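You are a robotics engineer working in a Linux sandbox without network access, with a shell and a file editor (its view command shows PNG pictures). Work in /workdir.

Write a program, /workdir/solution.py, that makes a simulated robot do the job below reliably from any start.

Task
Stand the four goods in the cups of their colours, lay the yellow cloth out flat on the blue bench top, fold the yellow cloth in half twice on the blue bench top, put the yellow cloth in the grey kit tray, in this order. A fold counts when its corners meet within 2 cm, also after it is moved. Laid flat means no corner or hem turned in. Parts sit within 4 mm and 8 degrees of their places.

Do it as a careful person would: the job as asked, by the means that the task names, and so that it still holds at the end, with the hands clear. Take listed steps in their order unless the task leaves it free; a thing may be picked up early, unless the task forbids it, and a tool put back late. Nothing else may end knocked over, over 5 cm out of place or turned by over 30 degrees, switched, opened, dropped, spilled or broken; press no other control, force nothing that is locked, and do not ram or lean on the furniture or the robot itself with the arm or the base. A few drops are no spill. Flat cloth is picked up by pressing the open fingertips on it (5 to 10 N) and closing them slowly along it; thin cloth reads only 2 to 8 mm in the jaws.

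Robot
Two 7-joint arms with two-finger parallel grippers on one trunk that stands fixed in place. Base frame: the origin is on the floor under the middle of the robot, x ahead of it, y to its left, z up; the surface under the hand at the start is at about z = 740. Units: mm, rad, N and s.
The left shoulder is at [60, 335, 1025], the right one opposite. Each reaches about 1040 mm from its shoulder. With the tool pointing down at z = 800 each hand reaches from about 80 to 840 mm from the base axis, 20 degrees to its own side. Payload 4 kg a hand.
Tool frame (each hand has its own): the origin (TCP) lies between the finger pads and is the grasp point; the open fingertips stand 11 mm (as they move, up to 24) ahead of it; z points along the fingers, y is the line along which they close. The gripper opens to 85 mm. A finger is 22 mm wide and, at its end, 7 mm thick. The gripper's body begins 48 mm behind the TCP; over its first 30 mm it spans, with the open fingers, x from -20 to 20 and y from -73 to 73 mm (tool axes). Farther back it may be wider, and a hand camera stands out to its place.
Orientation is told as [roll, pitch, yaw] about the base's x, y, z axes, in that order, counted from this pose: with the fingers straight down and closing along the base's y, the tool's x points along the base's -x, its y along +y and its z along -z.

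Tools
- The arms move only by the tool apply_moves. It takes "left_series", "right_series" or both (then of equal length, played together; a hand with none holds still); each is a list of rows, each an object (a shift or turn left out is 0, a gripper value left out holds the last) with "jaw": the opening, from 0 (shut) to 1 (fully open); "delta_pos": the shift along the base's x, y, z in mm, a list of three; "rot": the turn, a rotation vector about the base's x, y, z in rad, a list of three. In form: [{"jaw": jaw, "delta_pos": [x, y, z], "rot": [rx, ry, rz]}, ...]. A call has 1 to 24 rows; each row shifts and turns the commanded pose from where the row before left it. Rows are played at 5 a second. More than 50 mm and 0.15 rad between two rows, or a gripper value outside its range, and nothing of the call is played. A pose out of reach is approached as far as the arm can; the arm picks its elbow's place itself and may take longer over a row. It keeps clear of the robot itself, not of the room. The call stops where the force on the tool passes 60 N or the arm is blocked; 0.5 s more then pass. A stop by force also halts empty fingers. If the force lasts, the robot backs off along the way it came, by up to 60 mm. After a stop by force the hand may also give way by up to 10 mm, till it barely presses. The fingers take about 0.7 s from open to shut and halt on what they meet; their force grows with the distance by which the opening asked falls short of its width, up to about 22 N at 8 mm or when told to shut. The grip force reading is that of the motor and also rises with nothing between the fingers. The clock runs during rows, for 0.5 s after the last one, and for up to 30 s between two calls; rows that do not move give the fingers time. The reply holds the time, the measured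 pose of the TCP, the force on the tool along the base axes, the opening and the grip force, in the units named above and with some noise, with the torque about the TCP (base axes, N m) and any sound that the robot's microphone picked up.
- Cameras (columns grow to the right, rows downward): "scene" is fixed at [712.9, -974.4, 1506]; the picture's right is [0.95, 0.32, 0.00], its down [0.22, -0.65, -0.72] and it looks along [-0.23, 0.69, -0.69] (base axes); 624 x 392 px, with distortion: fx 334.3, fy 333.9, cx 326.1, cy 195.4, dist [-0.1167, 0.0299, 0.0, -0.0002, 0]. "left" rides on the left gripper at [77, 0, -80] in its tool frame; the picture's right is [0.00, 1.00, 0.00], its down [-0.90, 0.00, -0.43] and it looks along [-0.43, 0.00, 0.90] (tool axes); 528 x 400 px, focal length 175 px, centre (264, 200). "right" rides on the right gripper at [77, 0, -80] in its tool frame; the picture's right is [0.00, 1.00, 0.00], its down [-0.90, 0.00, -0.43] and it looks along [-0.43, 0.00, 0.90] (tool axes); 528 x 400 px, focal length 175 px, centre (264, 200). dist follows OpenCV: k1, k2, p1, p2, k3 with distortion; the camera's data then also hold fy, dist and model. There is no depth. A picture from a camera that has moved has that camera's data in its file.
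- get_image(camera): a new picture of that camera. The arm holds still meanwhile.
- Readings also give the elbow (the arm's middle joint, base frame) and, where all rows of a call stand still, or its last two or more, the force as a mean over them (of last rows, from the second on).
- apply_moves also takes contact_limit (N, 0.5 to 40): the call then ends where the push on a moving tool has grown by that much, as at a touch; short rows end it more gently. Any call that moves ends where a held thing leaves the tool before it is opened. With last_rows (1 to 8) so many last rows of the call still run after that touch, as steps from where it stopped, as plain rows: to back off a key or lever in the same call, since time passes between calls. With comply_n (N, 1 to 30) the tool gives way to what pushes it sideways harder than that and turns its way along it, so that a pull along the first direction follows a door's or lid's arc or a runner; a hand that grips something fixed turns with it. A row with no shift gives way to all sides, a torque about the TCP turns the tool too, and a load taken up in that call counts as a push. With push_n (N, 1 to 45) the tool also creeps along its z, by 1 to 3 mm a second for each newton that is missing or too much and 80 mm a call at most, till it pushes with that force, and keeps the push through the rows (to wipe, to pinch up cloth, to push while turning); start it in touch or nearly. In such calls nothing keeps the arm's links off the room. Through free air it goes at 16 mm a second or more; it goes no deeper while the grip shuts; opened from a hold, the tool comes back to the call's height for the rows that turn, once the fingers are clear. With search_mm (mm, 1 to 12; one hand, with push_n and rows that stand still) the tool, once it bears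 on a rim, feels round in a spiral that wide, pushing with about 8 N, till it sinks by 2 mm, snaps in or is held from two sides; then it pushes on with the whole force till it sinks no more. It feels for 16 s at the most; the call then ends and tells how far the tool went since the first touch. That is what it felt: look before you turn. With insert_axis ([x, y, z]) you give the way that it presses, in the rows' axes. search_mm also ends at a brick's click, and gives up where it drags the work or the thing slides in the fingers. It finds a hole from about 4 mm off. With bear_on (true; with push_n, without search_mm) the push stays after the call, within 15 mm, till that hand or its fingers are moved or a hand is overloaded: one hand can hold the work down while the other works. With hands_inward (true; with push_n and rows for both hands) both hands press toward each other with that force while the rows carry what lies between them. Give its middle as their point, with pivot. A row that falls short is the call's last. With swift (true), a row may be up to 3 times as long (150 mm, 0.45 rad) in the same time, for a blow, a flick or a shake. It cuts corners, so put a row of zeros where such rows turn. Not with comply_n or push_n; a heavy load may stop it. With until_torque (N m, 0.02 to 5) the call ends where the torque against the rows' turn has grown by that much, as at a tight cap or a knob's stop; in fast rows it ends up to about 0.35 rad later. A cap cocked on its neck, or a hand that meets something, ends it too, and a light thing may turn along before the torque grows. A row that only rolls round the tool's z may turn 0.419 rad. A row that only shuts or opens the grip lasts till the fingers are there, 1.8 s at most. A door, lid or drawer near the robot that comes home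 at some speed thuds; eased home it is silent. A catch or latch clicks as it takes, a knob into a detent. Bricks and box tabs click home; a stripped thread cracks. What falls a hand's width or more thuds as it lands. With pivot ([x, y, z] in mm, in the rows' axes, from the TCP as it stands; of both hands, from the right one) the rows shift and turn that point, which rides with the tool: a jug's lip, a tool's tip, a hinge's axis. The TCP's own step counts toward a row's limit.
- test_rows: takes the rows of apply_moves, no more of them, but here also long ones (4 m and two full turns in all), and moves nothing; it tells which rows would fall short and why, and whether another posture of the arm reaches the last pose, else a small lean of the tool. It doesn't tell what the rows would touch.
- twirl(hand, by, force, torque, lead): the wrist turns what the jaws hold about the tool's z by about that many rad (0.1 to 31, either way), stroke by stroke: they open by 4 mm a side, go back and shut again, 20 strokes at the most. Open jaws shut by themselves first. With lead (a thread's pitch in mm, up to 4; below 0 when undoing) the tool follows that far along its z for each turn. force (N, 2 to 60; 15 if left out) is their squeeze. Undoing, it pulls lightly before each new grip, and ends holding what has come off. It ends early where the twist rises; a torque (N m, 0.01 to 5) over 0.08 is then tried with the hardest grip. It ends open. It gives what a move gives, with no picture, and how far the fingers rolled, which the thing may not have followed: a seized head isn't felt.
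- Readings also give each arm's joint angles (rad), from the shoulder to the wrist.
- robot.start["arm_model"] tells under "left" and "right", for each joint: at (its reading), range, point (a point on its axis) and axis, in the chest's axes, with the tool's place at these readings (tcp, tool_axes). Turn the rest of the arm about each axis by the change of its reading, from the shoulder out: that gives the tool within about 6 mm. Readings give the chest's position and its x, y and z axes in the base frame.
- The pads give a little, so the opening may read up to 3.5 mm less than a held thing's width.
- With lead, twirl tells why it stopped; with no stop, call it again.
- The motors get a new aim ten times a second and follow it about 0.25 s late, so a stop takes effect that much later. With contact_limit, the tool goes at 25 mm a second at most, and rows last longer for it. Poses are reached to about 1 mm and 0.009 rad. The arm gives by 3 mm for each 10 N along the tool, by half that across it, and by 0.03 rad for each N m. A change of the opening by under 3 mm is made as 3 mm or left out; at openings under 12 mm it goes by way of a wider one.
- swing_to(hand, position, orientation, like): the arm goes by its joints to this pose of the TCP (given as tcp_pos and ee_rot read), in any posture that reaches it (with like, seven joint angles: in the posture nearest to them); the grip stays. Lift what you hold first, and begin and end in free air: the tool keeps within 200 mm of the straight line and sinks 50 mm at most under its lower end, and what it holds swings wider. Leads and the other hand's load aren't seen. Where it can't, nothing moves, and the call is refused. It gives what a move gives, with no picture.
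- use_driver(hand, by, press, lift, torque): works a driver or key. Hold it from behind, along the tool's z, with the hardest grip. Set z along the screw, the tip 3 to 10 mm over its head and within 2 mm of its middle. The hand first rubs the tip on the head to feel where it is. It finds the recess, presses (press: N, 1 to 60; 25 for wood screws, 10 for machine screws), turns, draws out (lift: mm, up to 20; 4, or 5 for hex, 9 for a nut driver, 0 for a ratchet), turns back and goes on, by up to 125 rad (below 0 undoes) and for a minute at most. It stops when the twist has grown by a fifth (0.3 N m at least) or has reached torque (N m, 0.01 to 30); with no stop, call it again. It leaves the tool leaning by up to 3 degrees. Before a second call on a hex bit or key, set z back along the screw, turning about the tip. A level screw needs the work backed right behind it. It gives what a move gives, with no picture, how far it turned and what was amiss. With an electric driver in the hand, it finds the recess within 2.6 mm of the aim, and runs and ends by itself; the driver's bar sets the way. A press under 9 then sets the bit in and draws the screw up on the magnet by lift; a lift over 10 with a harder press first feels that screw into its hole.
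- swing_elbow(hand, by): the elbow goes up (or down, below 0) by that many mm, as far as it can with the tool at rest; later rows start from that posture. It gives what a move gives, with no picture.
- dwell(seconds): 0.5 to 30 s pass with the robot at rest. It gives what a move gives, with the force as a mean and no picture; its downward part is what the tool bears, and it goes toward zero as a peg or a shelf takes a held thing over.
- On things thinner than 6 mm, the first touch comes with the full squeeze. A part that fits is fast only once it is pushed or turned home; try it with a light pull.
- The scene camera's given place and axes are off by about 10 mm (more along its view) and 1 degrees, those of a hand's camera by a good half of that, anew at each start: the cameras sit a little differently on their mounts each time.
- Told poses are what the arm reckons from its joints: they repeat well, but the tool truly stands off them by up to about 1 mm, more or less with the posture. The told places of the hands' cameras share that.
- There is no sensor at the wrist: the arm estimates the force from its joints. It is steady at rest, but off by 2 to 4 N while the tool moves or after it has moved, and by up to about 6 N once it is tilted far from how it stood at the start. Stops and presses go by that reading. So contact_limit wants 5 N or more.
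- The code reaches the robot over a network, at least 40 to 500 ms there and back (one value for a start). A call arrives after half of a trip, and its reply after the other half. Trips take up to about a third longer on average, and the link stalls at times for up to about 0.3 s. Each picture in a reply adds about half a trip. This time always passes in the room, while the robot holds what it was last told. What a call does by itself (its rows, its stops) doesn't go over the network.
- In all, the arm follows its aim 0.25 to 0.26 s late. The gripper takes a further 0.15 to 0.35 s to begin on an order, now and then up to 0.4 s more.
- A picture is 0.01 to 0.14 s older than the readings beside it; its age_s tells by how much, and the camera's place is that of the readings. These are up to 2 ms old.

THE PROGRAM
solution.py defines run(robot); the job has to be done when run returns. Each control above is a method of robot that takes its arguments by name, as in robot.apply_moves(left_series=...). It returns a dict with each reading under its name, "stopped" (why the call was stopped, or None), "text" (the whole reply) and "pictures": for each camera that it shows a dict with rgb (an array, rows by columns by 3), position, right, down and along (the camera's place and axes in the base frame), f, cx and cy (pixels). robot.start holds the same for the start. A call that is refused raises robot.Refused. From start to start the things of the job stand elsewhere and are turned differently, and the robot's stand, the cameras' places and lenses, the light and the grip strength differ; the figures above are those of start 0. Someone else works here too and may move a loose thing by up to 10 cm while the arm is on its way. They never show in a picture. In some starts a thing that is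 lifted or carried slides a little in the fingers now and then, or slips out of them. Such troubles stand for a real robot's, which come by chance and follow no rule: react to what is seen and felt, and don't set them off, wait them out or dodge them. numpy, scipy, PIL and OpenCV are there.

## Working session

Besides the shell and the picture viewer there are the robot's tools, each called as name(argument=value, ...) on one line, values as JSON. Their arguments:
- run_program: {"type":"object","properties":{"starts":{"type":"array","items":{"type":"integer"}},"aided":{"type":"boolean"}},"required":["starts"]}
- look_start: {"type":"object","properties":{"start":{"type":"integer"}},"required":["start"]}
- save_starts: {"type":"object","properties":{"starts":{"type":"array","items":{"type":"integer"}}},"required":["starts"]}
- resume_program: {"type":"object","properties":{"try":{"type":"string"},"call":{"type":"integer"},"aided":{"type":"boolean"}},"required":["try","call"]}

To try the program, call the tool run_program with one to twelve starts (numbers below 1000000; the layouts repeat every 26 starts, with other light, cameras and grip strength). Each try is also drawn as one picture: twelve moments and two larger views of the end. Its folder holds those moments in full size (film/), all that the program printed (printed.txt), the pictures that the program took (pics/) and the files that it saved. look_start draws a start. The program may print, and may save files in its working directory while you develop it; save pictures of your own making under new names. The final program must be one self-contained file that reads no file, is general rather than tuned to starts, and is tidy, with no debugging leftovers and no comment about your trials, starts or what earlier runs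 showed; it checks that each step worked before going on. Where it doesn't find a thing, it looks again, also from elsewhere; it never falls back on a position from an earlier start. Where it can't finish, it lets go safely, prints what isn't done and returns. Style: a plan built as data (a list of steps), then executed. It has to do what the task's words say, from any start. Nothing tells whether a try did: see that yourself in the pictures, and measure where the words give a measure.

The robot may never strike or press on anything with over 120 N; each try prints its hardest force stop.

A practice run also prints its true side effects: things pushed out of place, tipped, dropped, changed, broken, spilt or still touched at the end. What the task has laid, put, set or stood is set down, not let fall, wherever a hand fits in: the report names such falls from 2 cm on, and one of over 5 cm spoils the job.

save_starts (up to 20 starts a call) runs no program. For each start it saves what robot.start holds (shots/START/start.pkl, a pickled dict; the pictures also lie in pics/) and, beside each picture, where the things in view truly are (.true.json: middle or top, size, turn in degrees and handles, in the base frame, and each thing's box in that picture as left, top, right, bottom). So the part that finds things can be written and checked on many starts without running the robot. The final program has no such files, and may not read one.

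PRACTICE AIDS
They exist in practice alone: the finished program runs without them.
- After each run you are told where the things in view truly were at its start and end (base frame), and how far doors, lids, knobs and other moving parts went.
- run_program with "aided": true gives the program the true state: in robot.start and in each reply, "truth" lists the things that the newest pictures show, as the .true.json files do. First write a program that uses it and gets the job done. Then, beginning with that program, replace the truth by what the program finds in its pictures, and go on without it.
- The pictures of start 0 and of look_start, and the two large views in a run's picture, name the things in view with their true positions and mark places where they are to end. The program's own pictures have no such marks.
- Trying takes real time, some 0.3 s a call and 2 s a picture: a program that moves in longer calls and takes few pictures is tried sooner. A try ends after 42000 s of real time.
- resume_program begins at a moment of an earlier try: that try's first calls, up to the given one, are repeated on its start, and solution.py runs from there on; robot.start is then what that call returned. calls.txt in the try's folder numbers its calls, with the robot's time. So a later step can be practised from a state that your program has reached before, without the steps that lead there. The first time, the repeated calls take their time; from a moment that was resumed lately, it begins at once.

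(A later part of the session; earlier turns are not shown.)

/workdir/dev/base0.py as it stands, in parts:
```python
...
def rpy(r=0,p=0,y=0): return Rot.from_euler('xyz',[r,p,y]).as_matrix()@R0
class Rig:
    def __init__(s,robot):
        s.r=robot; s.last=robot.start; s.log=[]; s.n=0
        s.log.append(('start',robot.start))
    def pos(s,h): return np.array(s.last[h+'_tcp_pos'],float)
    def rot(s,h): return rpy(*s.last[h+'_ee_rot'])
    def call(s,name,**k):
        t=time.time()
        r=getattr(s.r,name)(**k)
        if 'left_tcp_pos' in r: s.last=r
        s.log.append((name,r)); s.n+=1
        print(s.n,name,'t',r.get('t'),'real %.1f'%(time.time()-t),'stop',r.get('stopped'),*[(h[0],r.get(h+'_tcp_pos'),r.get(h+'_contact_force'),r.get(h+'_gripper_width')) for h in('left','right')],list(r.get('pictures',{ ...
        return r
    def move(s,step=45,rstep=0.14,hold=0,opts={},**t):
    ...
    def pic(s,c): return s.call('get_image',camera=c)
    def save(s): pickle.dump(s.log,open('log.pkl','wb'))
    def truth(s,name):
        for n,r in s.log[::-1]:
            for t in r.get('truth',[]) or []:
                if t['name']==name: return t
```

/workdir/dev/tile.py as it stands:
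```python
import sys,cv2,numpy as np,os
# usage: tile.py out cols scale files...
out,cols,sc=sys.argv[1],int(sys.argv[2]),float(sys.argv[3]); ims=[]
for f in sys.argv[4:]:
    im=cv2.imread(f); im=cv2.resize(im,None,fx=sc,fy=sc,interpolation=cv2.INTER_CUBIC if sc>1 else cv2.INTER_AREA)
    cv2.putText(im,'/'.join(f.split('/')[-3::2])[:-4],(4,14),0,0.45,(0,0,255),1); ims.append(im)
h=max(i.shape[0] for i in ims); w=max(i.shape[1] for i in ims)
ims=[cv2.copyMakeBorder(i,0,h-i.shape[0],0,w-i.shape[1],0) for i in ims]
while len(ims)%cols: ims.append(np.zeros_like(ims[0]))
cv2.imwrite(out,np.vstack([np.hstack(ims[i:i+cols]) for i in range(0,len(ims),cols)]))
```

View /workdir/view/a.png

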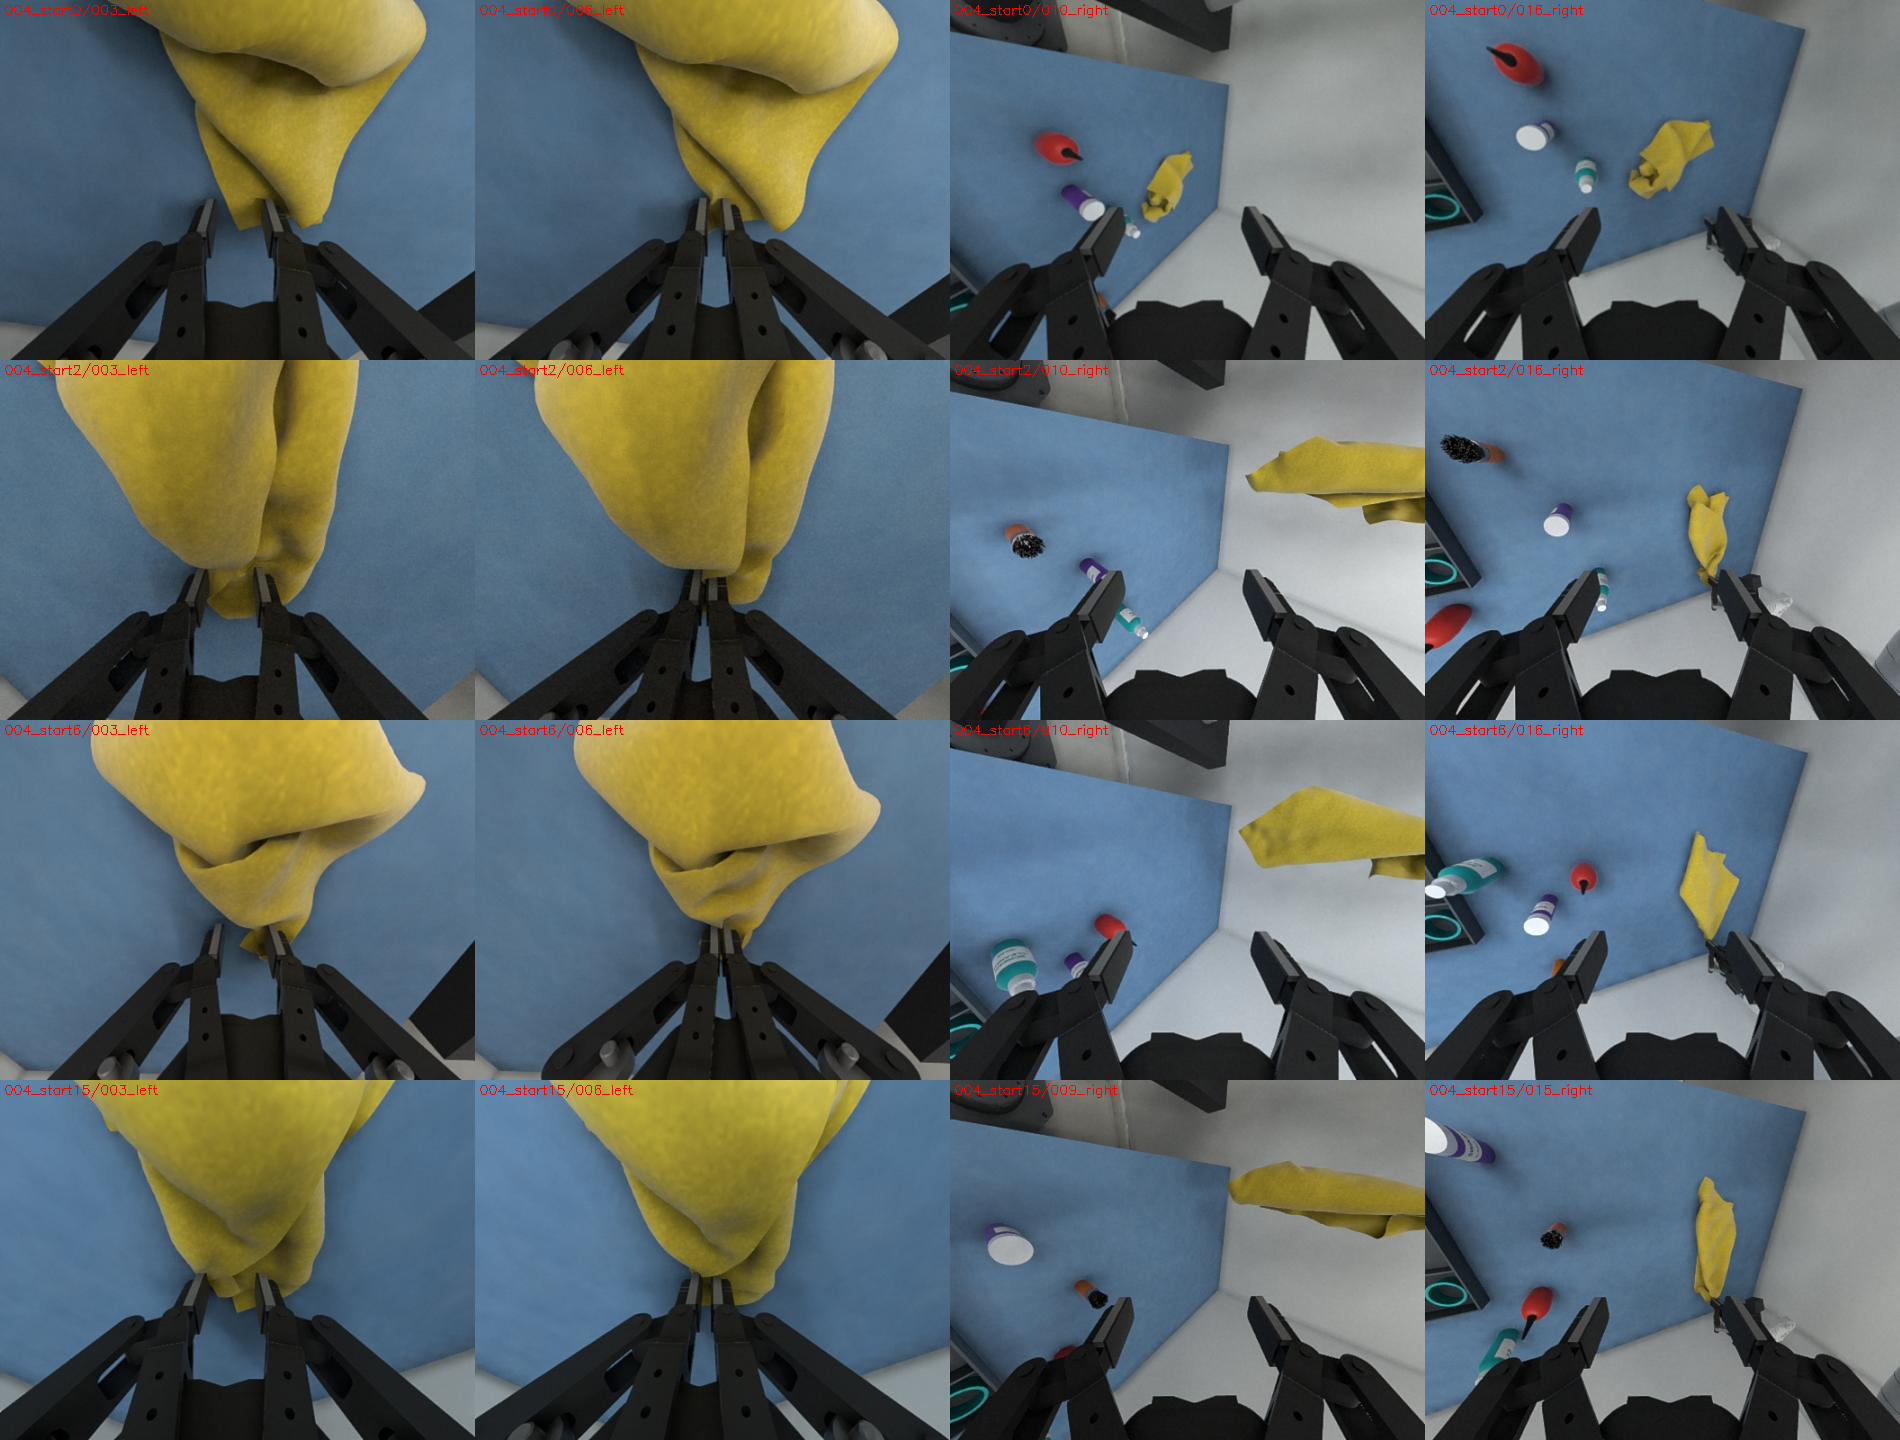

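```bash
cd /workdir; python3 - <<'E'
import cv2,numpy as np,pickle
ims=[]
for s,(x,y) in [(2,(150,0)),(14,(90,0)),(10,(170,0)),(18,(120,0))]:
    im=pickle.load(open(f'shots/{s}/start.pkl','rb'))['pictures']['scene']['rgb'][y:y+190,x:x+170,::-1]
    ims.append(cv2.resize(im,None,fx=2.6,fy=2.6,interpolation=cv2.INTER_CUBIC))
cv2.imwrite('view/a.png',np.hstack(ims))
E
```

```text
(no output)
```

View /workdir/view/a.png

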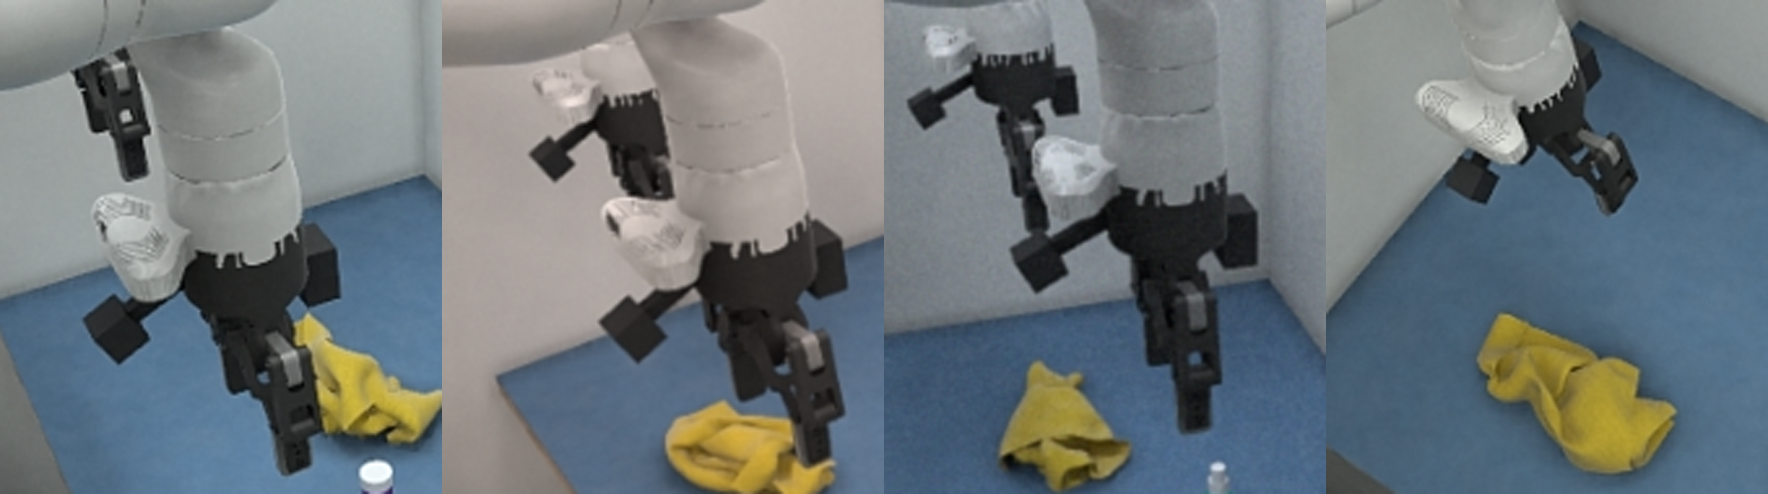

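```bash
cd /workdir; sed -i "s/^        print(s.n,name/        P(s.n,name/" dev/base0.py; sed -i "s/^class Rig:/_f=open('dbg.txt','w')\ndef P(*a): print(*a,file=_f,flush=True)\nclass Rig:/" dev/base0.py; cat dev/base0.py > solution.py; cat >> solution.py <<'E'
def run(robot):
    g=Rig(robot); P('wall',time.time())
    try: go(g)
    finally: g.save(); P('wall',time.time())
def go(g):
    T=[t for t in g.last['truth'] if t['name']=='grey kit tray' and 'centre' in t][0]
    a=np.radians(T['yaw']+90); cups=np.array(T['centre'][:2])+106*np.array([np.cos(a),np.sin(a)])
    b=np.array(g.truth('blue bench top')['top'])
    r=g.call('test_rows',right_series=[{'delta_pos':[100,0,0]},{'delta_pos':[500,0,0]},{'delta_pos':[-500,0,0]}]); P(r)
    r=g.call('test_rows',right_series=[{'delta_pos':[10,0,0],'rot':[0,0,-2]}],left_series=[{'delta_pos':[10,0,0],'rot':[0,0,2]}]); P(r)
    x,y=cups
    for i,(dx,dy,z,pit,yaw) in enumerate([(-80,0,960,0.2,0),(-30,0,880,0.25,0),(0,0,810,0,0),(0,-20,880,0.2,-1.57),(0,-20,810,0,-1.57),(-80,0,880,0.0,-3.0),(-60,0,960,0,-1.5),(-60,60,900,0,0)]):
        L=[(b[0]-150,b[1]+380,900,0,0),(b[0]-150,b[1]+380,1000,0.3,0),(b[0]-100,b[1]+380,900,0,0.8),(b[0]-100,b[1]+380,900,0,1.57),(b[0]-100,b[1]+380,950,0,2.4),(b[0]-100,b[1]+380,900,0,3.1),(b[0]-100,b[1]+380,950,0,1.5),(b[0]-150,b[1]+380,850,0,0)][i]
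        if z>850 and g.pos('right')[2]<850: g.move(right=(g.pos('right')+[0,0,70],None,1))
        if z<850 and yaw!=0: pass
        g.move(right=([x+dx,y+dy,z],rpy(0,pit,yaw),1),left=(L[:3],rpy(0,L[3],L[4]),1))
        g.pic('right'); g.pic('left')
    g.move(left=([400,400,1000],rpy(),0.5),right=(None,None,0.5),hold=3); g.pic('left'); g.pic('right')
    for n in ['teal spray bottle','orange keyboard brush','red air blower','purple swab tube']:
        c=np.array(g.truth(n)['centre'])
        g.move(right=([c[0]-70,c[1],885],rpy(0,-0.1,0),1)); g.pic('right')
E
```

```text
(no output)
```

run_program(starts=[0,1,3,6,16,18,24,25], aided=true)

```text
start 0: the program ran to its end; ended at 38 s after 39 calls; force stops 0; side effects: none; picture: runs/005_start0/film.png
truly, at the start (base frame, mm): teal spray bottle middle [541.0, -56.0, 794.0], turned -56.0 degrees; orange keyboard brush middle [745.0, -133.0, 779.0], turned 116.0 degrees; red air blower middle [387.0, -106.0, 796.0], turned -158.0 degrees; purple swab tube middle [469.0, -104.0, 786.0], turned 141.0 degrees; yellow cloth middle [554.0, 109.0, 761.0], its own corners [[528.0, 75.0, 741.0], [626.0, 55.0, 741.0], [534.0, 49.0, 741.0], [510.0, 249.0, 741.0]], 24% lying open; blue bench top top [555.0, -55.0, 740.0], turned -90.0 degrees; grey kit tray top [429.0, -345.0, 744.0], turned -90.0 degrees; grey kit tray middle [465.0, -345.0, 755.0], turned -90.0 degrees
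truly, at the end (base frame, mm): teal spray bottle middle [541.0, -56.0, 794.0], turned -56.0 degrees; orange keyboard brush middle [745.0, -133.0, 779.0], turned 116.0 degrees; red air blower middle [387.0, -106.0, 796.0], turned -158.0 degrees; purple swab tube middle [469.0, -104.0, 786.0], turned 141.0 degrees; yellow cloth middle [554.0, 109.0, 761.0], its own corners [[528.0, 75.0, 741.0], [626.0, 55.0, 741.0], [534.0, 49.0, 741.0], [510.0, 249.0, 741.0]], 24% lying open; blue bench top top [555.0, -55.0, 740.0], turned -90.0 degrees; grey kit tray top [429.0, -345.0, 744.0], turned -90.0 degrees; grey kit tray middle [465.0, -345.0, 755.0], turned -90.0 degrees

start 1: the program ran to its end; ended at 43 s after 39 calls; force stops 0; side effects: none; picture: runs/005_start1/film.png
truly, at the start (base frame, mm): teal spray bottle middle [861.0, -117.0, 794.0], turned 150.0 degrees; orange keyboard brush middle [639.0, -76.0, 779.0], turned 112.0 degrees; red air blower middle [539.0, -30.0, 796.0], turned -55.0 degrees; purple swab tube middle [643.0, -129.0, 786.0], turned 140.0 degrees; yellow cloth middle [659.0, 121.0, 765.0], its own corners [[613.0, 96.0, 741.0], [697.0, 53.0, 741.0], [611.0, 76.0, 775.0], [702.0, 255.0, 743.0]], 23% lying open; blue bench top top [705.0, -5.0, 740.0], turned -90.0 degrees; grey kit tray top [579.0, -295.0, 744.0], turned -90.0 degrees; grey kit tray middle [615.0, -295.0, 755.0], turned -90.0 degrees
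truly, at the end (base frame, mm): teal spray bottle middle [861.0, -117.0, 794.0], turned 150.0 degrees; orange keyboard brush middle [639.0, -76.0, 779.0], turned 112.0 degrees; red air blower middle [539.0, -30.0, 796.0], turned -55.0 degrees; purple swab tube middle [643.0, -129.0, 786.0], turned 140.0 degrees; yellow cloth middle [659.0, 121.0, 765.0], its own corners [[613.0, 96.0, 741.0], [697.0, 53.0, 741.0], [611.0, 76.0, 775.0], [702.0, 255.0, 743.0]], 23% lying open; blue bench top top [705.0, -5.0, 740.0], turned -90.0 degrees; grey kit tray top [579.0, -295.0, 744.0], turned -90.0 degrees; grey kit tray middle [615.0, -295.0, 755.0], turned -90.0 degrees

start 3: the program ran to its end; ended at 43 s after 39 calls; force stops 0; side effects: none; picture: runs/005_start3/film.png
truly, at the start (base frame, mm): teal spray bottle middle [714.0, -79.0, 794.0], turned 163.0 degrees; orange keyboard brush middle [592.0, -41.0, 779.0], turned 65.0 degrees; red air blower middle [823.0, -162.0, 796.0], turned 114.0 degrees; purple swab tube middle [428.0, -155.0, 786.0], turned -10.0 degrees; yellow cloth middle [603.0, 101.0, 760.0], its own corners [[558.0, 76.0, 741.0], [634.0, 20.0, 741.0], [564.0, 50.0, 765.0], [645.0, 255.0, 742.0]], 24% lying open; blue bench top top [655.0, -55.0, 740.0], turned -90.0 degrees; grey kit tray top [529.0, -345.0, 744.0], turned -90.0 degrees; grey kit tray middle [565.0, -345.0, 755.0], turned -90.0 degrees
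truly, at the end (base frame, mm): teal spray bottle middle [714.0, -79.0, 794.0], turned 163.0 degrees; orange keyboard brush middle [592.0, -41.0, 779.0], turned 65.0 degrees; red air blower middle [823.0, -162.0, 796.0], turned 114.0 degrees; purple swab tube middle [428.0, -155.0, 786.0], turned -10.0 degrees; yellow cloth middle [603.0, 101.0, 760.0], its own corners [[558.0, 76.0, 741.0], [634.0, 20.0, 741.0], [564.0, 50.0, 765.0], [645.0, 255.0, 742.0]], 24% lying open; blue bench top top [655.0, -55.0, 740.0], turned -90.0 degrees; grey kit tray top [529.0, -345.0, 744.0], turned -90.0 degrees; grey kit tray middle [565.0, -345.0, 755.0], turned -90.0 degrees

start 6: the program ran to its end; ended at 46 s after 39 calls; force stops 0; side effects: none; picture: runs/005_start6/film.png
truly, at the start (base frame, mm): teal spray bottle middle [492.0, -139.0, 794.0], turned -84.0 degrees; orange keyboard brush middle [713.0, -96.0, 779.0], turned 71.0 degrees; red air blower middle [514.0, -10.0, 796.0], turned 30.0 degrees; purple swab tube middle [562.0, -79.0, 786.0], turned -69.0 degrees; yellow cloth middle [478.0, 134.0, 766.0], its own corners [[439.0, 101.0, 741.0], [524.0, 48.0, 743.0], [441.0, 47.0, 766.0], [475.0, 258.0, 741.0]], 19% lying open; blue bench top top [555.0, -5.0, 740.0], turned -90.0 degrees; grey kit tray top [429.0, -295.0, 744.0], turned -90.0 degrees; grey kit tray middle [465.0, -295.0, 755.0], turned -90.0 degrees
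truly, at the end (base frame, mm): teal spray bottle middle [492.0, -139.0, 794.0], turned -84.0 degrees; orange keyboard brush middle [713.0, -96.0, 779.0], turned 71.0 degrees; red air blower middle [514.0, -10.0, 796.0], turned 30.0 degrees; purple swab tube middle [562.0, -79.0, 786.0], turned -69.0 degrees; yellow cloth middle [478.0, 134.0, 766.0], its own corners [[439.0, 101.0, 741.0], [524.0, 48.0, 743.0], [441.0, 47.0, 766.0], [475.0, 258.0, 741.0]], 19% lying open; blue bench top top [555.0, -5.0, 740.0], turned -90.0 degrees; grey kit tray top [429.0, -295.0, 744.0], turned -90.0 degrees; grey kit tray middle [465.0, -295.0, 755.0], turned -90.0 degrees

start 16: the program ran to its end; ended at 42 s after 39 calls; force stops 0; side effects: none; picture: runs/005_start16/film.png
truly, at the start (base frame, mm): teal spray bottle middle [603.0, -130.0, 794.0], turned 12.0 degrees; orange keyboard brush middle [453.0, -68.0, 779.0], turned 108.0 degrees; red air blower middle [515.0, -25.0, 796.0], turned 63.0 degrees; purple swab tube middle [290.0, -95.0, 786.0], turned -126.0 degrees; yellow cloth middle [408.0, 183.0, 764.0], its own corners [[361.0, 175.0, 741.0], [419.0, 99.0, 741.0], [348.0, 143.0, 758.0], [491.0, 298.0, 742.0]], 21% lying open; blue bench top top [505.0, -5.0, 740.0], turned -90.0 degrees; grey kit tray top [379.0, -295.0, 744.0], turned -90.0 degrees; grey kit tray middle [415.0, -295.0, 755.0], turned -90.0 degrees
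truly, at the end (base frame, mm): teal spray bottle middle [603.0, -130.0, 794.0], turned 12.0 degrees; orange keyboard brush middle [453.0, -68.0, 779.0], turned 108.0 degrees; red air blower middle [515.0, -25.0, 796.0], turned 63.0 degrees; purple swab tube middle [290.0, -95.0, 786.0], turned -126.0 degrees; yellow cloth middle [408.0, 183.0, 764.0], its own corners [[361.0, 175.0, 741.0], [419.0, 99.0, 741.0], [348.0, 143.0, 758.0], [491.0, 298.0, 742.0]], 21% lying open; blue bench top top [505.0, -5.0, 740.0], turned -90.0 degrees; grey kit tray top [379.0, -295.0, 744.0], turned -90.0 degrees; grey kit tray middle [415.0, -295.0, 755.0], turned -90.0 degrees

start 18: the program ran to its end; ended at 37 s after 39 calls; force stops 0; side effects: none; picture: runs/005_start18/film.png
truly, at the start (base frame, mm): teal spray bottle middle [466.0, 0.0, 794.0], turned 38.0 degrees; orange keyboard brush middle [671.0, -139.0, 779.0], turned 75.0 degrees; red air blower middle [301.0, -126.0, 796.0], turned 85.0 degrees; purple swab tube middle [510.0, -88.0, 786.0], turned -134.0 degrees; yellow cloth middle [399.0, 237.0, 761.0], its own corners [[363.0, 213.0, 741.0], [437.0, 145.0, 741.0], [374.0, 153.0, 741.0], [444.0, 344.0, 743.0]], 22% lying open; blue bench top top [505.0, -5.0, 740.0], turned -90.0 degrees; grey kit tray top [379.0, -295.0, 744.0], turned -90.0 degrees; grey kit tray middle [415.0, -295.0, 755.0], turned -90.0 degrees
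truly, at the end (base frame, mm): teal spray bottle middle [466.0, 0.0, 794.0], turned 38.0 degrees; orange keyboard brush middle [671.0, -139.0, 779.0], turned 75.0 degrees; red air blower middle [301.0, -126.0, 796.0], turned 85.0 degrees; purple swab tube middle [510.0, -88.0, 786.0], turned -134.0 degrees; yellow cloth middle [399.0, 237.0, 761.0], its own corners [[363.0, 213.0, 741.0], [437.0, 145.0, 741.0], [374.0, 153.0, 741.0], [444.0, 344.0, 743.0]], 22% lying open; blue bench top top [505.0, -5.0, 740.0], turned -90.0 degrees; grey kit tray top [379.0, -295.0, 744.0], turned -90.0 degrees; grey kit tray middle [415.0, -295.0, 755.0], turned -90.0 degrees

start 24: the program ran to its end; ended at 33 s after 39 calls; force stops 0; side effects: none; picture: runs/005_start24/film.png
truly, at the start (base frame, mm): teal spray bottle middle [471.0, -70.0, 794.0], turned -177.0 degrees; orange keyboard brush middle [714.0, -107.0, 779.0], turned 0.0 degrees; red air blower middle [630.0, -66.0, 796.0], turned 92.0 degrees; purple swab tube middle [348.0, -77.0, 786.0], turned -4.0 degrees; yellow cloth middle [514.0, 135.0, 763.0], its own corners [[487.0, 98.0, 741.0], [572.0, 66.0, 741.0], [498.0, 63.0, 767.0], [513.0, 243.0, 744.0]], 20% lying open; blue bench top top [505.0, -5.0, 740.0], turned -90.0 degrees; grey kit tray top [379.0, -295.0, 744.0], turned -90.0 degrees; grey kit tray middle [415.0, -295.0, 755.0], turned -90.0 degrees
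truly, at the end (base frame, mm): teal spray bottle middle [471.0, -70.0, 794.0], turned -177.0 degrees; orange keyboard brush middle [714.0, -107.0, 779.0], turned 0.0 degrees; red air blower middle [630.0, -66.0, 796.0], turned 92.0 degrees; purple swab tube middle [348.0, -77.0, 786.0], turned -4.0 degrees; yellow cloth middle [514.0, 135.0, 763.0], its own corners [[487.0, 98.0, 741.0], [572.0, 66.0, 741.0], [498.0, 63.0, 767.0], [513.0, 243.0, 744.0]], 20% lying open; blue bench top top [505.0, -5.0, 740.0], turned -90.0 degrees; grey kit tray top [379.0, -295.0, 744.0], turned -90.0 degrees; grey kit tray middle [415.0, -295.0, 755.0], turned -90.0 degrees

start 25: the program ran to its end; ended at 32 s after 39 calls; force stops 0; side effects: none; picture: runs/005_start25/film.png
truly, at the start (base frame, mm): teal spray bottle middle [426.0, -55.0, 794.0], turned -140.0 degrees; orange keyboard brush middle [329.0, -99.0, 779.0], turned 132.0 degrees; red air blower middle [557.0, -50.0, 796.0], turned -161.0 degrees; purple swab tube middle [594.0, -117.0, 786.0], turned -71.0 degrees; yellow cloth middle [474.0, 126.0, 760.0], its own corners [[427.0, 109.0, 741.0], [503.0, 40.0, 741.0], [518.0, 88.0, 787.0], [533.0, 276.0, 743.0]], 26% lying open; blue bench top top [505.0, -5.0, 740.0], turned -90.0 degrees; grey kit tray top [379.0, -295.0, 744.0], turned -90.0 degrees; grey kit tray middle [415.0, -295.0, 755.0], turned -90.0 degrees
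truly, at the end (base frame, mm): teal spray bottle middle [426.0, -55.0, 794.0], turned -140.0 degrees; orange keyboard brush middle [329.0, -99.0, 779.0], turned 132.0 degrees; red air blower middle [557.0, -50.0, 796.0], turned -161.0 degrees; purple swab tube middle [594.0, -117.0, 786.0], turned -71.0 degrees; yellow cloth middle [474.0, 126.0, 760.0], its own corners [[427.0, 109.0, 741.0], [503.0, 40.0, 741.0], [518.0, 88.0, 787.0], [533.0, 276.0, 743.0]], 26% lying open; blue bench top top [505.0, -5.0, 740.0], turned -90.0 degrees; grey kit tray top [379.0, -295.0, 744.0], turned -90.0 degrees; grey kit tray middle [415.0, -295.0, 755.0], turned -90.0 degrees
```

```bash
cd /workdir; grep wall runs/005*/dbg.txt; grep -A1 test_rows runs/005_start0/dbg.txt | cut -c1-900 | sed "s/'truth.*//"; grep -h stop runs/005*/dbg.txt | grep -v "stop None" | cut -c1-200
```

```text
runs/005_start0/dbg.txt:wall 1798804146.577132
runs/005_start0/dbg.txt:wall 1798804195.3465934
runs/005_start1/dbg.txt:wall 1798804147.68541
runs/005_start1/dbg.txt:wall 1798804199.3324335
runs/005_start16/dbg.txt:wall 1798804147.6234746
runs/005_start16/dbg.txt:wall 1798804200.0572755
runs/005_start18/dbg.txt:wall 1798804165.1957688
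runs/005_start18/dbg.txt:wall 1798804211.650975
runs/005_start24/dbg.txt:wall 1798804145.9903219
runs/005_start24/dbg.txt:wall 1798804191.6913984
runs/005_start25/dbg.txt:wall 1798804147.3878295
runs/005_start25/dbg.txt:wall 1798804193.2391422
runs/005_start3/dbg.txt:wall 1798804166.915655
runs/005_start3/dbg.txt:wall 1798804218.722079
runs/005_start6/dbg.txt:wall 1798804147.1015737
runs/005_start6/dbg.txt:wall 1798804203.3515954
1 test_rows t None real 0.5 stop None ('l', None, None, None) ('r', None, None, None) []
{'stopped': None, 'text': 'right hand would fall short: row 2, 3 (row 2: joint 4, 7 at its end (1 is at the shoulder); short by 344.0 mm and 0.0 rad; another posture of the arm reaches the last pose)', 'right hand would fall short': 'row 2, 3 (row 2: joint 4, 7 at its end (1 is at the shoulder); short by 344.0 mm and 0.0 rad; another posture of the arm reaches the last pose)', 
2 test_rows t None real 0.2 stop None ('l', None, None, None) ('r', None, None, None) []
{'stopped': None, 'text': 'every row is in reach', 'every row is in reach': '', 
{'stopped': None, 'text': 'right hand would fall short: row 2, 3 (row 2: joint 4, 7 at its end (1 is at the shoulder); short by 344.0 mm and 0.0 rad; another posture of the arm reaches the last pose)'
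{'stopped': None, 'text': 'every row is in reach', 'every row is in reach': '', 'truth': [{'name': 'teal spray bottle', 'centre': [541.0, -56.0, 794.0], 'size': [34.0, 34.0, 109.0], 'yaw': -56.0, 'til
{'stopped': None, 'text': 'right hand would fall short: row 2, 3 (row 2: joint 4, 6 at its end (1 is at the shoulder); short by 379.0 mm and 0.0 rad; another posture of the arm reaches the last pose)'
{'stopped': None, 'text': 'every row is in reach', 'every row is in reach': '', 'truth': [{'name': 'teal spray bottle', 'centre': [861.0, -117.0, 794.0], 'size': [34.0, 34.0, 109.0], 'yaw': 150.0, 'ti
{'stopped': None, 'text': 'right hand would fall short: row 2, 3 (row 2: joint 4, 6 at its end (1 is at the shoulder); short by 346.0 mm and 0.0 rad; another posture of the arm reaches the last pose)'
{'stopped': None, 'text': 'every row is in reach', 'every row is in reach': '', 'truth': [{'name': 'teal spray bottle', 'centre': [603.0, -130.0, 794.0], 'size': [34.0, 34.0, 109.0], 'yaw': 12.0, 'til
29 apply_moves t 32.2 real 1.6 stop stopped in row 6 (left hand): the arm was blocked (upper arm on something outside); the commanded pose is now the measured one ('l', [396.6, 398.2, 989.7], [0.2, -0
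{'stopped': None, 'text': 'right hand would fall short: row 2, 3 (row 2: joint 4 at its end (1 is at the shoulder); short by 361.0 mm and 0.0 rad; another posture of the arm reaches the last pose)', '
{'stopped': None, 'text': 'every row is in reach', 'every row is in reach': '', 'truth': [{'name': 'teal spray bottle', 'centre': [466.0, 0.0, 794.0], 'size': [34.0, 34.0, 109.0], 'yaw': 38.0, 'tilt':
29 apply_moves t 25.7 real 1.5 stop stopped in row 5 (left hand): the arm was blocked (upper arm on something outside); the commanded pose is now the measured one ('l', [395.4, 397.5, 985.2], [-0.3, 0
{'stopped': None, 'text': 'right hand would fall short: row 2, 3 (row 2: joint 4, 6 at its end (1 is at the shoulder); short by 351.0 mm and 0.017 rad; another posture of the arm reaches the last pose
{'stopped': None, 'text': 'every row is in reach', 'every row is in reach': '', 'truth': [{'name': 'teal spray bottle', 'centre': [471.0, -70.0, 794.0], 'size': [34.0, 34.0, 109.0], 'yaw': -177.0, 'ti
29 apply_moves t 26.1 real 1.4 stop stopped in row 5 (left hand): the arm was blocked (upper arm on something outside); the commanded pose is now the measured one ('l', [391.9, 394.9, 976.5], [-1.7, 0
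{'stopped': None, 'text': 'right hand would fall short: row 2, 3 (row 2: joint 4 at its end (1 is at the shoulder); short by 362.0 mm and 0.0 rad; another posture of the arm reaches the last pose)', '
{'stopped': None, 'text': 'every row is in reach', 'every row is in reach': '', 'truth': [{'name': 'teal spray bottle', 'centre': [426.0, -55.0, 794.0], 'size': [34.0, 34.0, 109.0], 'yaw': -140.0, 'ti
29 apply_moves t 25.9 real 2.7 stop stopped in row 7 (left hand): the arm was blocked (upper arm on something outside); the commanded pose is now the measured one ('l', [401.2, 396.9, 1006.7], [-2.2, 
{'stopped': None, 'text': 'right hand would fall short: row 2, 3 (row 2: joint 4 at its end (1 is at the shoulder); short by 366.0 mm and 0.0 rad; another posture of the arm reaches the last pose)', '
{'stopped': None, 'text': 'every row is in reach', 'every row is in reach': '', 'truth': [{'name': 'teal spray bottle', 'centre': [714.0, -79.0, 794.0], 'size': [34.0, 34.0, 109.0], 'yaw': 163.0, 'til
{'stopped': None, 'text': 'right hand would fall short: row 2, 3 (row 2: joint 4 at its end (1 is at the shoulder); short by 354.0 mm and 0.0 rad; another posture of the arm reaches the last pose)', '
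{'stopped': None, 'text': 'every row is in reach', 'every row is in reach': '', 'truth': [{'name': 'teal spray bottle', 'centre': [492.0, -139.0, 794.0], 'size': [34.0, 34.0, 109.0], 'yaw': -84.0, 'ti
```

```bash
cd /workdir; python3 - <<'E'
import pickle,numpy as np
np.set_printoptions(precision=2,suppress=True,linewidth=200)
for s,h in ((16,'left'),(1,'left'),(1,'right')):
    L=pickle.load(open(f'runs/005_start{s}/log.pkl','rb'))
    print(s,h)
    for n,r in L:
        if 'left_elbow' in r: print(np.round(r[h+'_tcp_pos']),np.array(r[h+'_ee_rot']),np.round(r[h+'_elbow']),np.array(r[h+'_joint angles']),[k[:20] for k in r if 'reach' in k])
E
F=""; for s in 0 1 3; do P=runs/005_start$s/pics; R=($(ls $P/*right.png)); F="$F ${R[-4]} ${R[-3]} ${R[-2]} ${R[-1]}"; done; python3 dev/tile.py view/a.png 4 0.9 $F
```

```text
16 left
[ 498.  218. 1050.] [0. 0. 0.] [ 222.  359. 1412.] [-0.14  0.41 -0.58  1.4   0.22  1.4   2.69] []
[354. 375. 900.] [-0.  0.  0.] [ 134.  399. 1433.] [-0.69  0.25 -0.63  2.17  0.21  0.78  3.06] []
[ 355.  375. 1001.] [ 0.    0.29 -0.  ] [ 161.  412. 1425.] [-0.63  0.32 -0.67  1.75  0.19  1.44  3.04] []
[406. 375. 899.] [-0.    0.01  0.81] [ 178.  403. 1422.] [-0.51  0.34 -0.47  2.03  0.2   0.82  2.26] []
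[406. 375. 899.] [-0.    0.01  0.8 ] [ 177.  402. 1422.] [-0.51  0.34 -0.47  2.03  0.2   0.82  2.26] []
[405. 376. 900.] [-0.   -0.01  1.57] [ 176.  380. 1426.] [-0.36  0.31 -0.29  2.04  0.13  0.81  1.57] []
[404. 374. 950.] [0.  0.  2.4] [ 145.  357. 1436.] [-0.25  0.21 -0.14  1.96  0.04  0.97  0.84] []
[404. 375. 949.] [0.  0.  2.4] [ 145.  357. 1436.] [-0.25  0.22 -0.14  1.96  0.04  0.97  0.84] []
[405. 374. 900.] [ 0.  -0.   3.1] [ 181.  352. 1427.] [-0.14  0.29 -0.    2.04  0.    0.81  0.17] []
[406. 376. 951.] [-0.01  0.    1.5 ] [ 143.  372. 1435.] [-0.4   0.23 -0.32  1.95  0.08  0.97  1.69] []
[355. 374. 850.] [ 0.01 -0.   -0.01] [ 181.  430. 1415.] [-0.65  0.39 -0.63  2.25  0.41  0.61  2.85] []
[397. 398. 990.] [ 0.01 -0.01  0.  ] [ 114.  483. 1413.] [-1.17  0.41 -1.31  1.87  0.45  1.19  2.85] []
[396. 398. 990.] [ 0.01 -0.01  0.  ] [ 114.  483. 1413.] [-1.17  0.41 -1.31  1.87  0.45  1.19  2.85] []
[396. 398. 990.] [ 0.01 -0.01  0.  ] [ 114.  483. 1413.] [-1.17  0.41 -1.31  1.87  0.45  1.19  2.85] []
[396. 398. 990.] [ 0.02 -0.01  0.  ] [ 114.  483. 1413.] [-1.17  0.41 -1.31  1.87  0.45  1.19  2.85] []
[396. 398. 990.] [ 0.01 -0.01  0.  ] [ 114.  483. 1413.] [-1.17  0.41 -1.31  1.87  0.45  1.19  2.85] []
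1 left
[ 490.  235. 1022.] [0. 0. 0.] [ 213.  356. 1416.] [-0.13  0.38 -0.5   1.51  0.19  1.3   2.75] []
[555. 375. 900.] [-0.  0. -0.] [ 288.  441. 1361.] [-0.43  0.65 -0.55  1.53  0.37  1.06  2.93] []
[ 554.  375. 1000.] [0.   0.29 0.  ] [ 335.  420. 1330.] [-0.29  0.76 -0.5   0.99  0.3   1.75  3.02] []
[605. 375. 900.] [0.   0.01 0.8 ] [ 324.  407. 1343.] [-0.26  0.72 -0.32  1.33  0.22  1.13  2.26] []
[605. 375. 900.] [0.   0.01 0.8 ] [ 324.  407. 1343.] [-0.26  0.72 -0.32  1.33  0.22  1.13  2.26] []
[606. 375. 899.] [ 0.   -0.01  1.57] [ 324.  376. 1349.] [-0.15  0.69 -0.13  1.35  0.1   1.11  1.58] []
[605. 375. 950.] [0.  0.  2.4] [ 309.  348. 1364.] [-0.05  0.63  0.07  1.28 -0.04  1.23  0.85] []
[605. 375. 950.] [0.  0.  2.4] [ 309.  348. 1364.] [-0.05  0.63  0.07  1.28 -0.04  1.23  0.86] []
[605. 375. 900.] [-0.  -0.   3.1] [ 329.  319. 1348.] [ 0.06  0.69  0.26  1.36 -0.18  1.12  0.26] []
[605. 375. 950.] [-0.   0.   1.5] [ 307.  378. 1362.] [-0.17  0.64 -0.15  1.27  0.1   1.23  1.66] []
[555. 375. 849.] [ 0.  0. -0.] [ 310.  442. 1344.] [-0.4   0.72 -0.5   1.6   0.41  0.93  2.9 ] []
[ 400.  400. 1000.] [0. 0. 0.] [ 112.  445. 1426.] [-1.07  0.32 -1.11  1.83  0.31  1.19  3.  ] []
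[ 400.  400. 1000.] [0. 0. 0.] [ 112.  445. 1426.] [-1.07  0.32 -1.11  1.83  0.31  1.19  3.  ] ['right hand out of re']
[ 400.  400. 1000.] [0. 0. 0.] [ 113.  446. 1426.] [-1.07  0.32 -1.11  1.83  0.31  1.19  3.  ] []
[ 400.  400. 1000.] [0. 0. 0.] [ 113.  446. 1426.] [-1.07  0.32 -1.11  1.83  0.31  1.19  3.  ] []
[ 400.  400. 1000.] [0. 0. 0.] [ 112.  445. 1426.] [-1.07  0.32 -1.11  1.83  0.31  1.19  3.  ] []
1 right
[ 478. -259. 1074.] [ 0.  0. -0.] [ 246. -471. 1375.] [-0.6   0.6  -1.38  1.42  0.59  1.58  2.42] []
[ 641. -295.  960.] [0.   0.21 0.  ] [ 417. -419. 1229.] [-0.22  1.08 -1.08  0.71  0.81  1.85  2.73] []
[ 691. -295.  880.] [ 0.    0.24 -0.  ] [ 461. -366. 1148.] [-0.07  1.29 -0.99  0.34  0.88  1.9   2.91] []
[ 721. -295.  809.] [0.   0.01 0.  ] [ 444. -434. 1162.] [-0.24  1.25 -1.02  0.83  0.96  1.42  2.69] []
[ 721. -295.  880.] [0.   0.01 0.  ] [ 435. -421. 1194.] [-0.22  1.17 -1.03  0.74  0.91  1.54  2.74] []
[ 721. -316.  880.] [-0.    0.19 -1.57] [ 419. -460. 1202.] [-0.33  1.15 -0.94  0.76  0.64  1.45  1.33] []
[ 721. -313.  810.] [ 0.    0.01 -1.56] [ 435. -427. 1189.] [-0.24  1.18 -0.81  0.85  0.75  1.33  1.22] []
[ 721. -314.  880.] [ 0.    0.01 -1.56] [ 425. -421. 1214.] [-0.22  1.12 -0.85  0.76  0.74  1.48  1.25] []
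[ 640. -295.  880.] [-0.   -0.   -3.01] [ 369. -409. 1300.] [-0.23  0.87 -0.6   1.21  0.47  1.2  -0.23] []
[ 660. -296.  960.] [ 0.   -0.01 -1.5 ] [ 378. -433. 1280.] [-0.29  0.93 -0.94  0.97  0.71  1.52  1.2 ] []
[ 661. -234.  901.] [-0.    0.    0.01] [ 415. -429. 1227.] [-0.25  1.08 -1.15  1.03  0.94  1.5   2.49] []
[ 661. -235.  901.] [-0.  0.  0.] [ 415. -429. 1228.] [-0.25  1.08 -1.15  1.03  0.94  1.5   2.48] []
[ 775. -132.  886.] [ 0.   -0.09  0.  ] [ 456. -227. 1124.] [ 0.28  1.35 -1.01  0.03  1.03  1.69  2.85] ['right hand out of re']
[568. -76. 885.] [-0.  -0.1  0. ] [ 402. -348. 1270.] [-0.03  0.96 -1.09  1.38  0.95  1.26  2.02] []
[469. -30. 885.] [-0.  -0.1  0. ] [ 377. -319. 1301.] [ 0.07  0.87 -1.11  1.6   0.93  1.19  1.75] []
[ 574. -129.  884.] [ 0.   -0.09  0.  ] [ 391. -391. 1277.] [-0.15  0.94 -1.1   1.44  0.94  1.23  2.09] []
```

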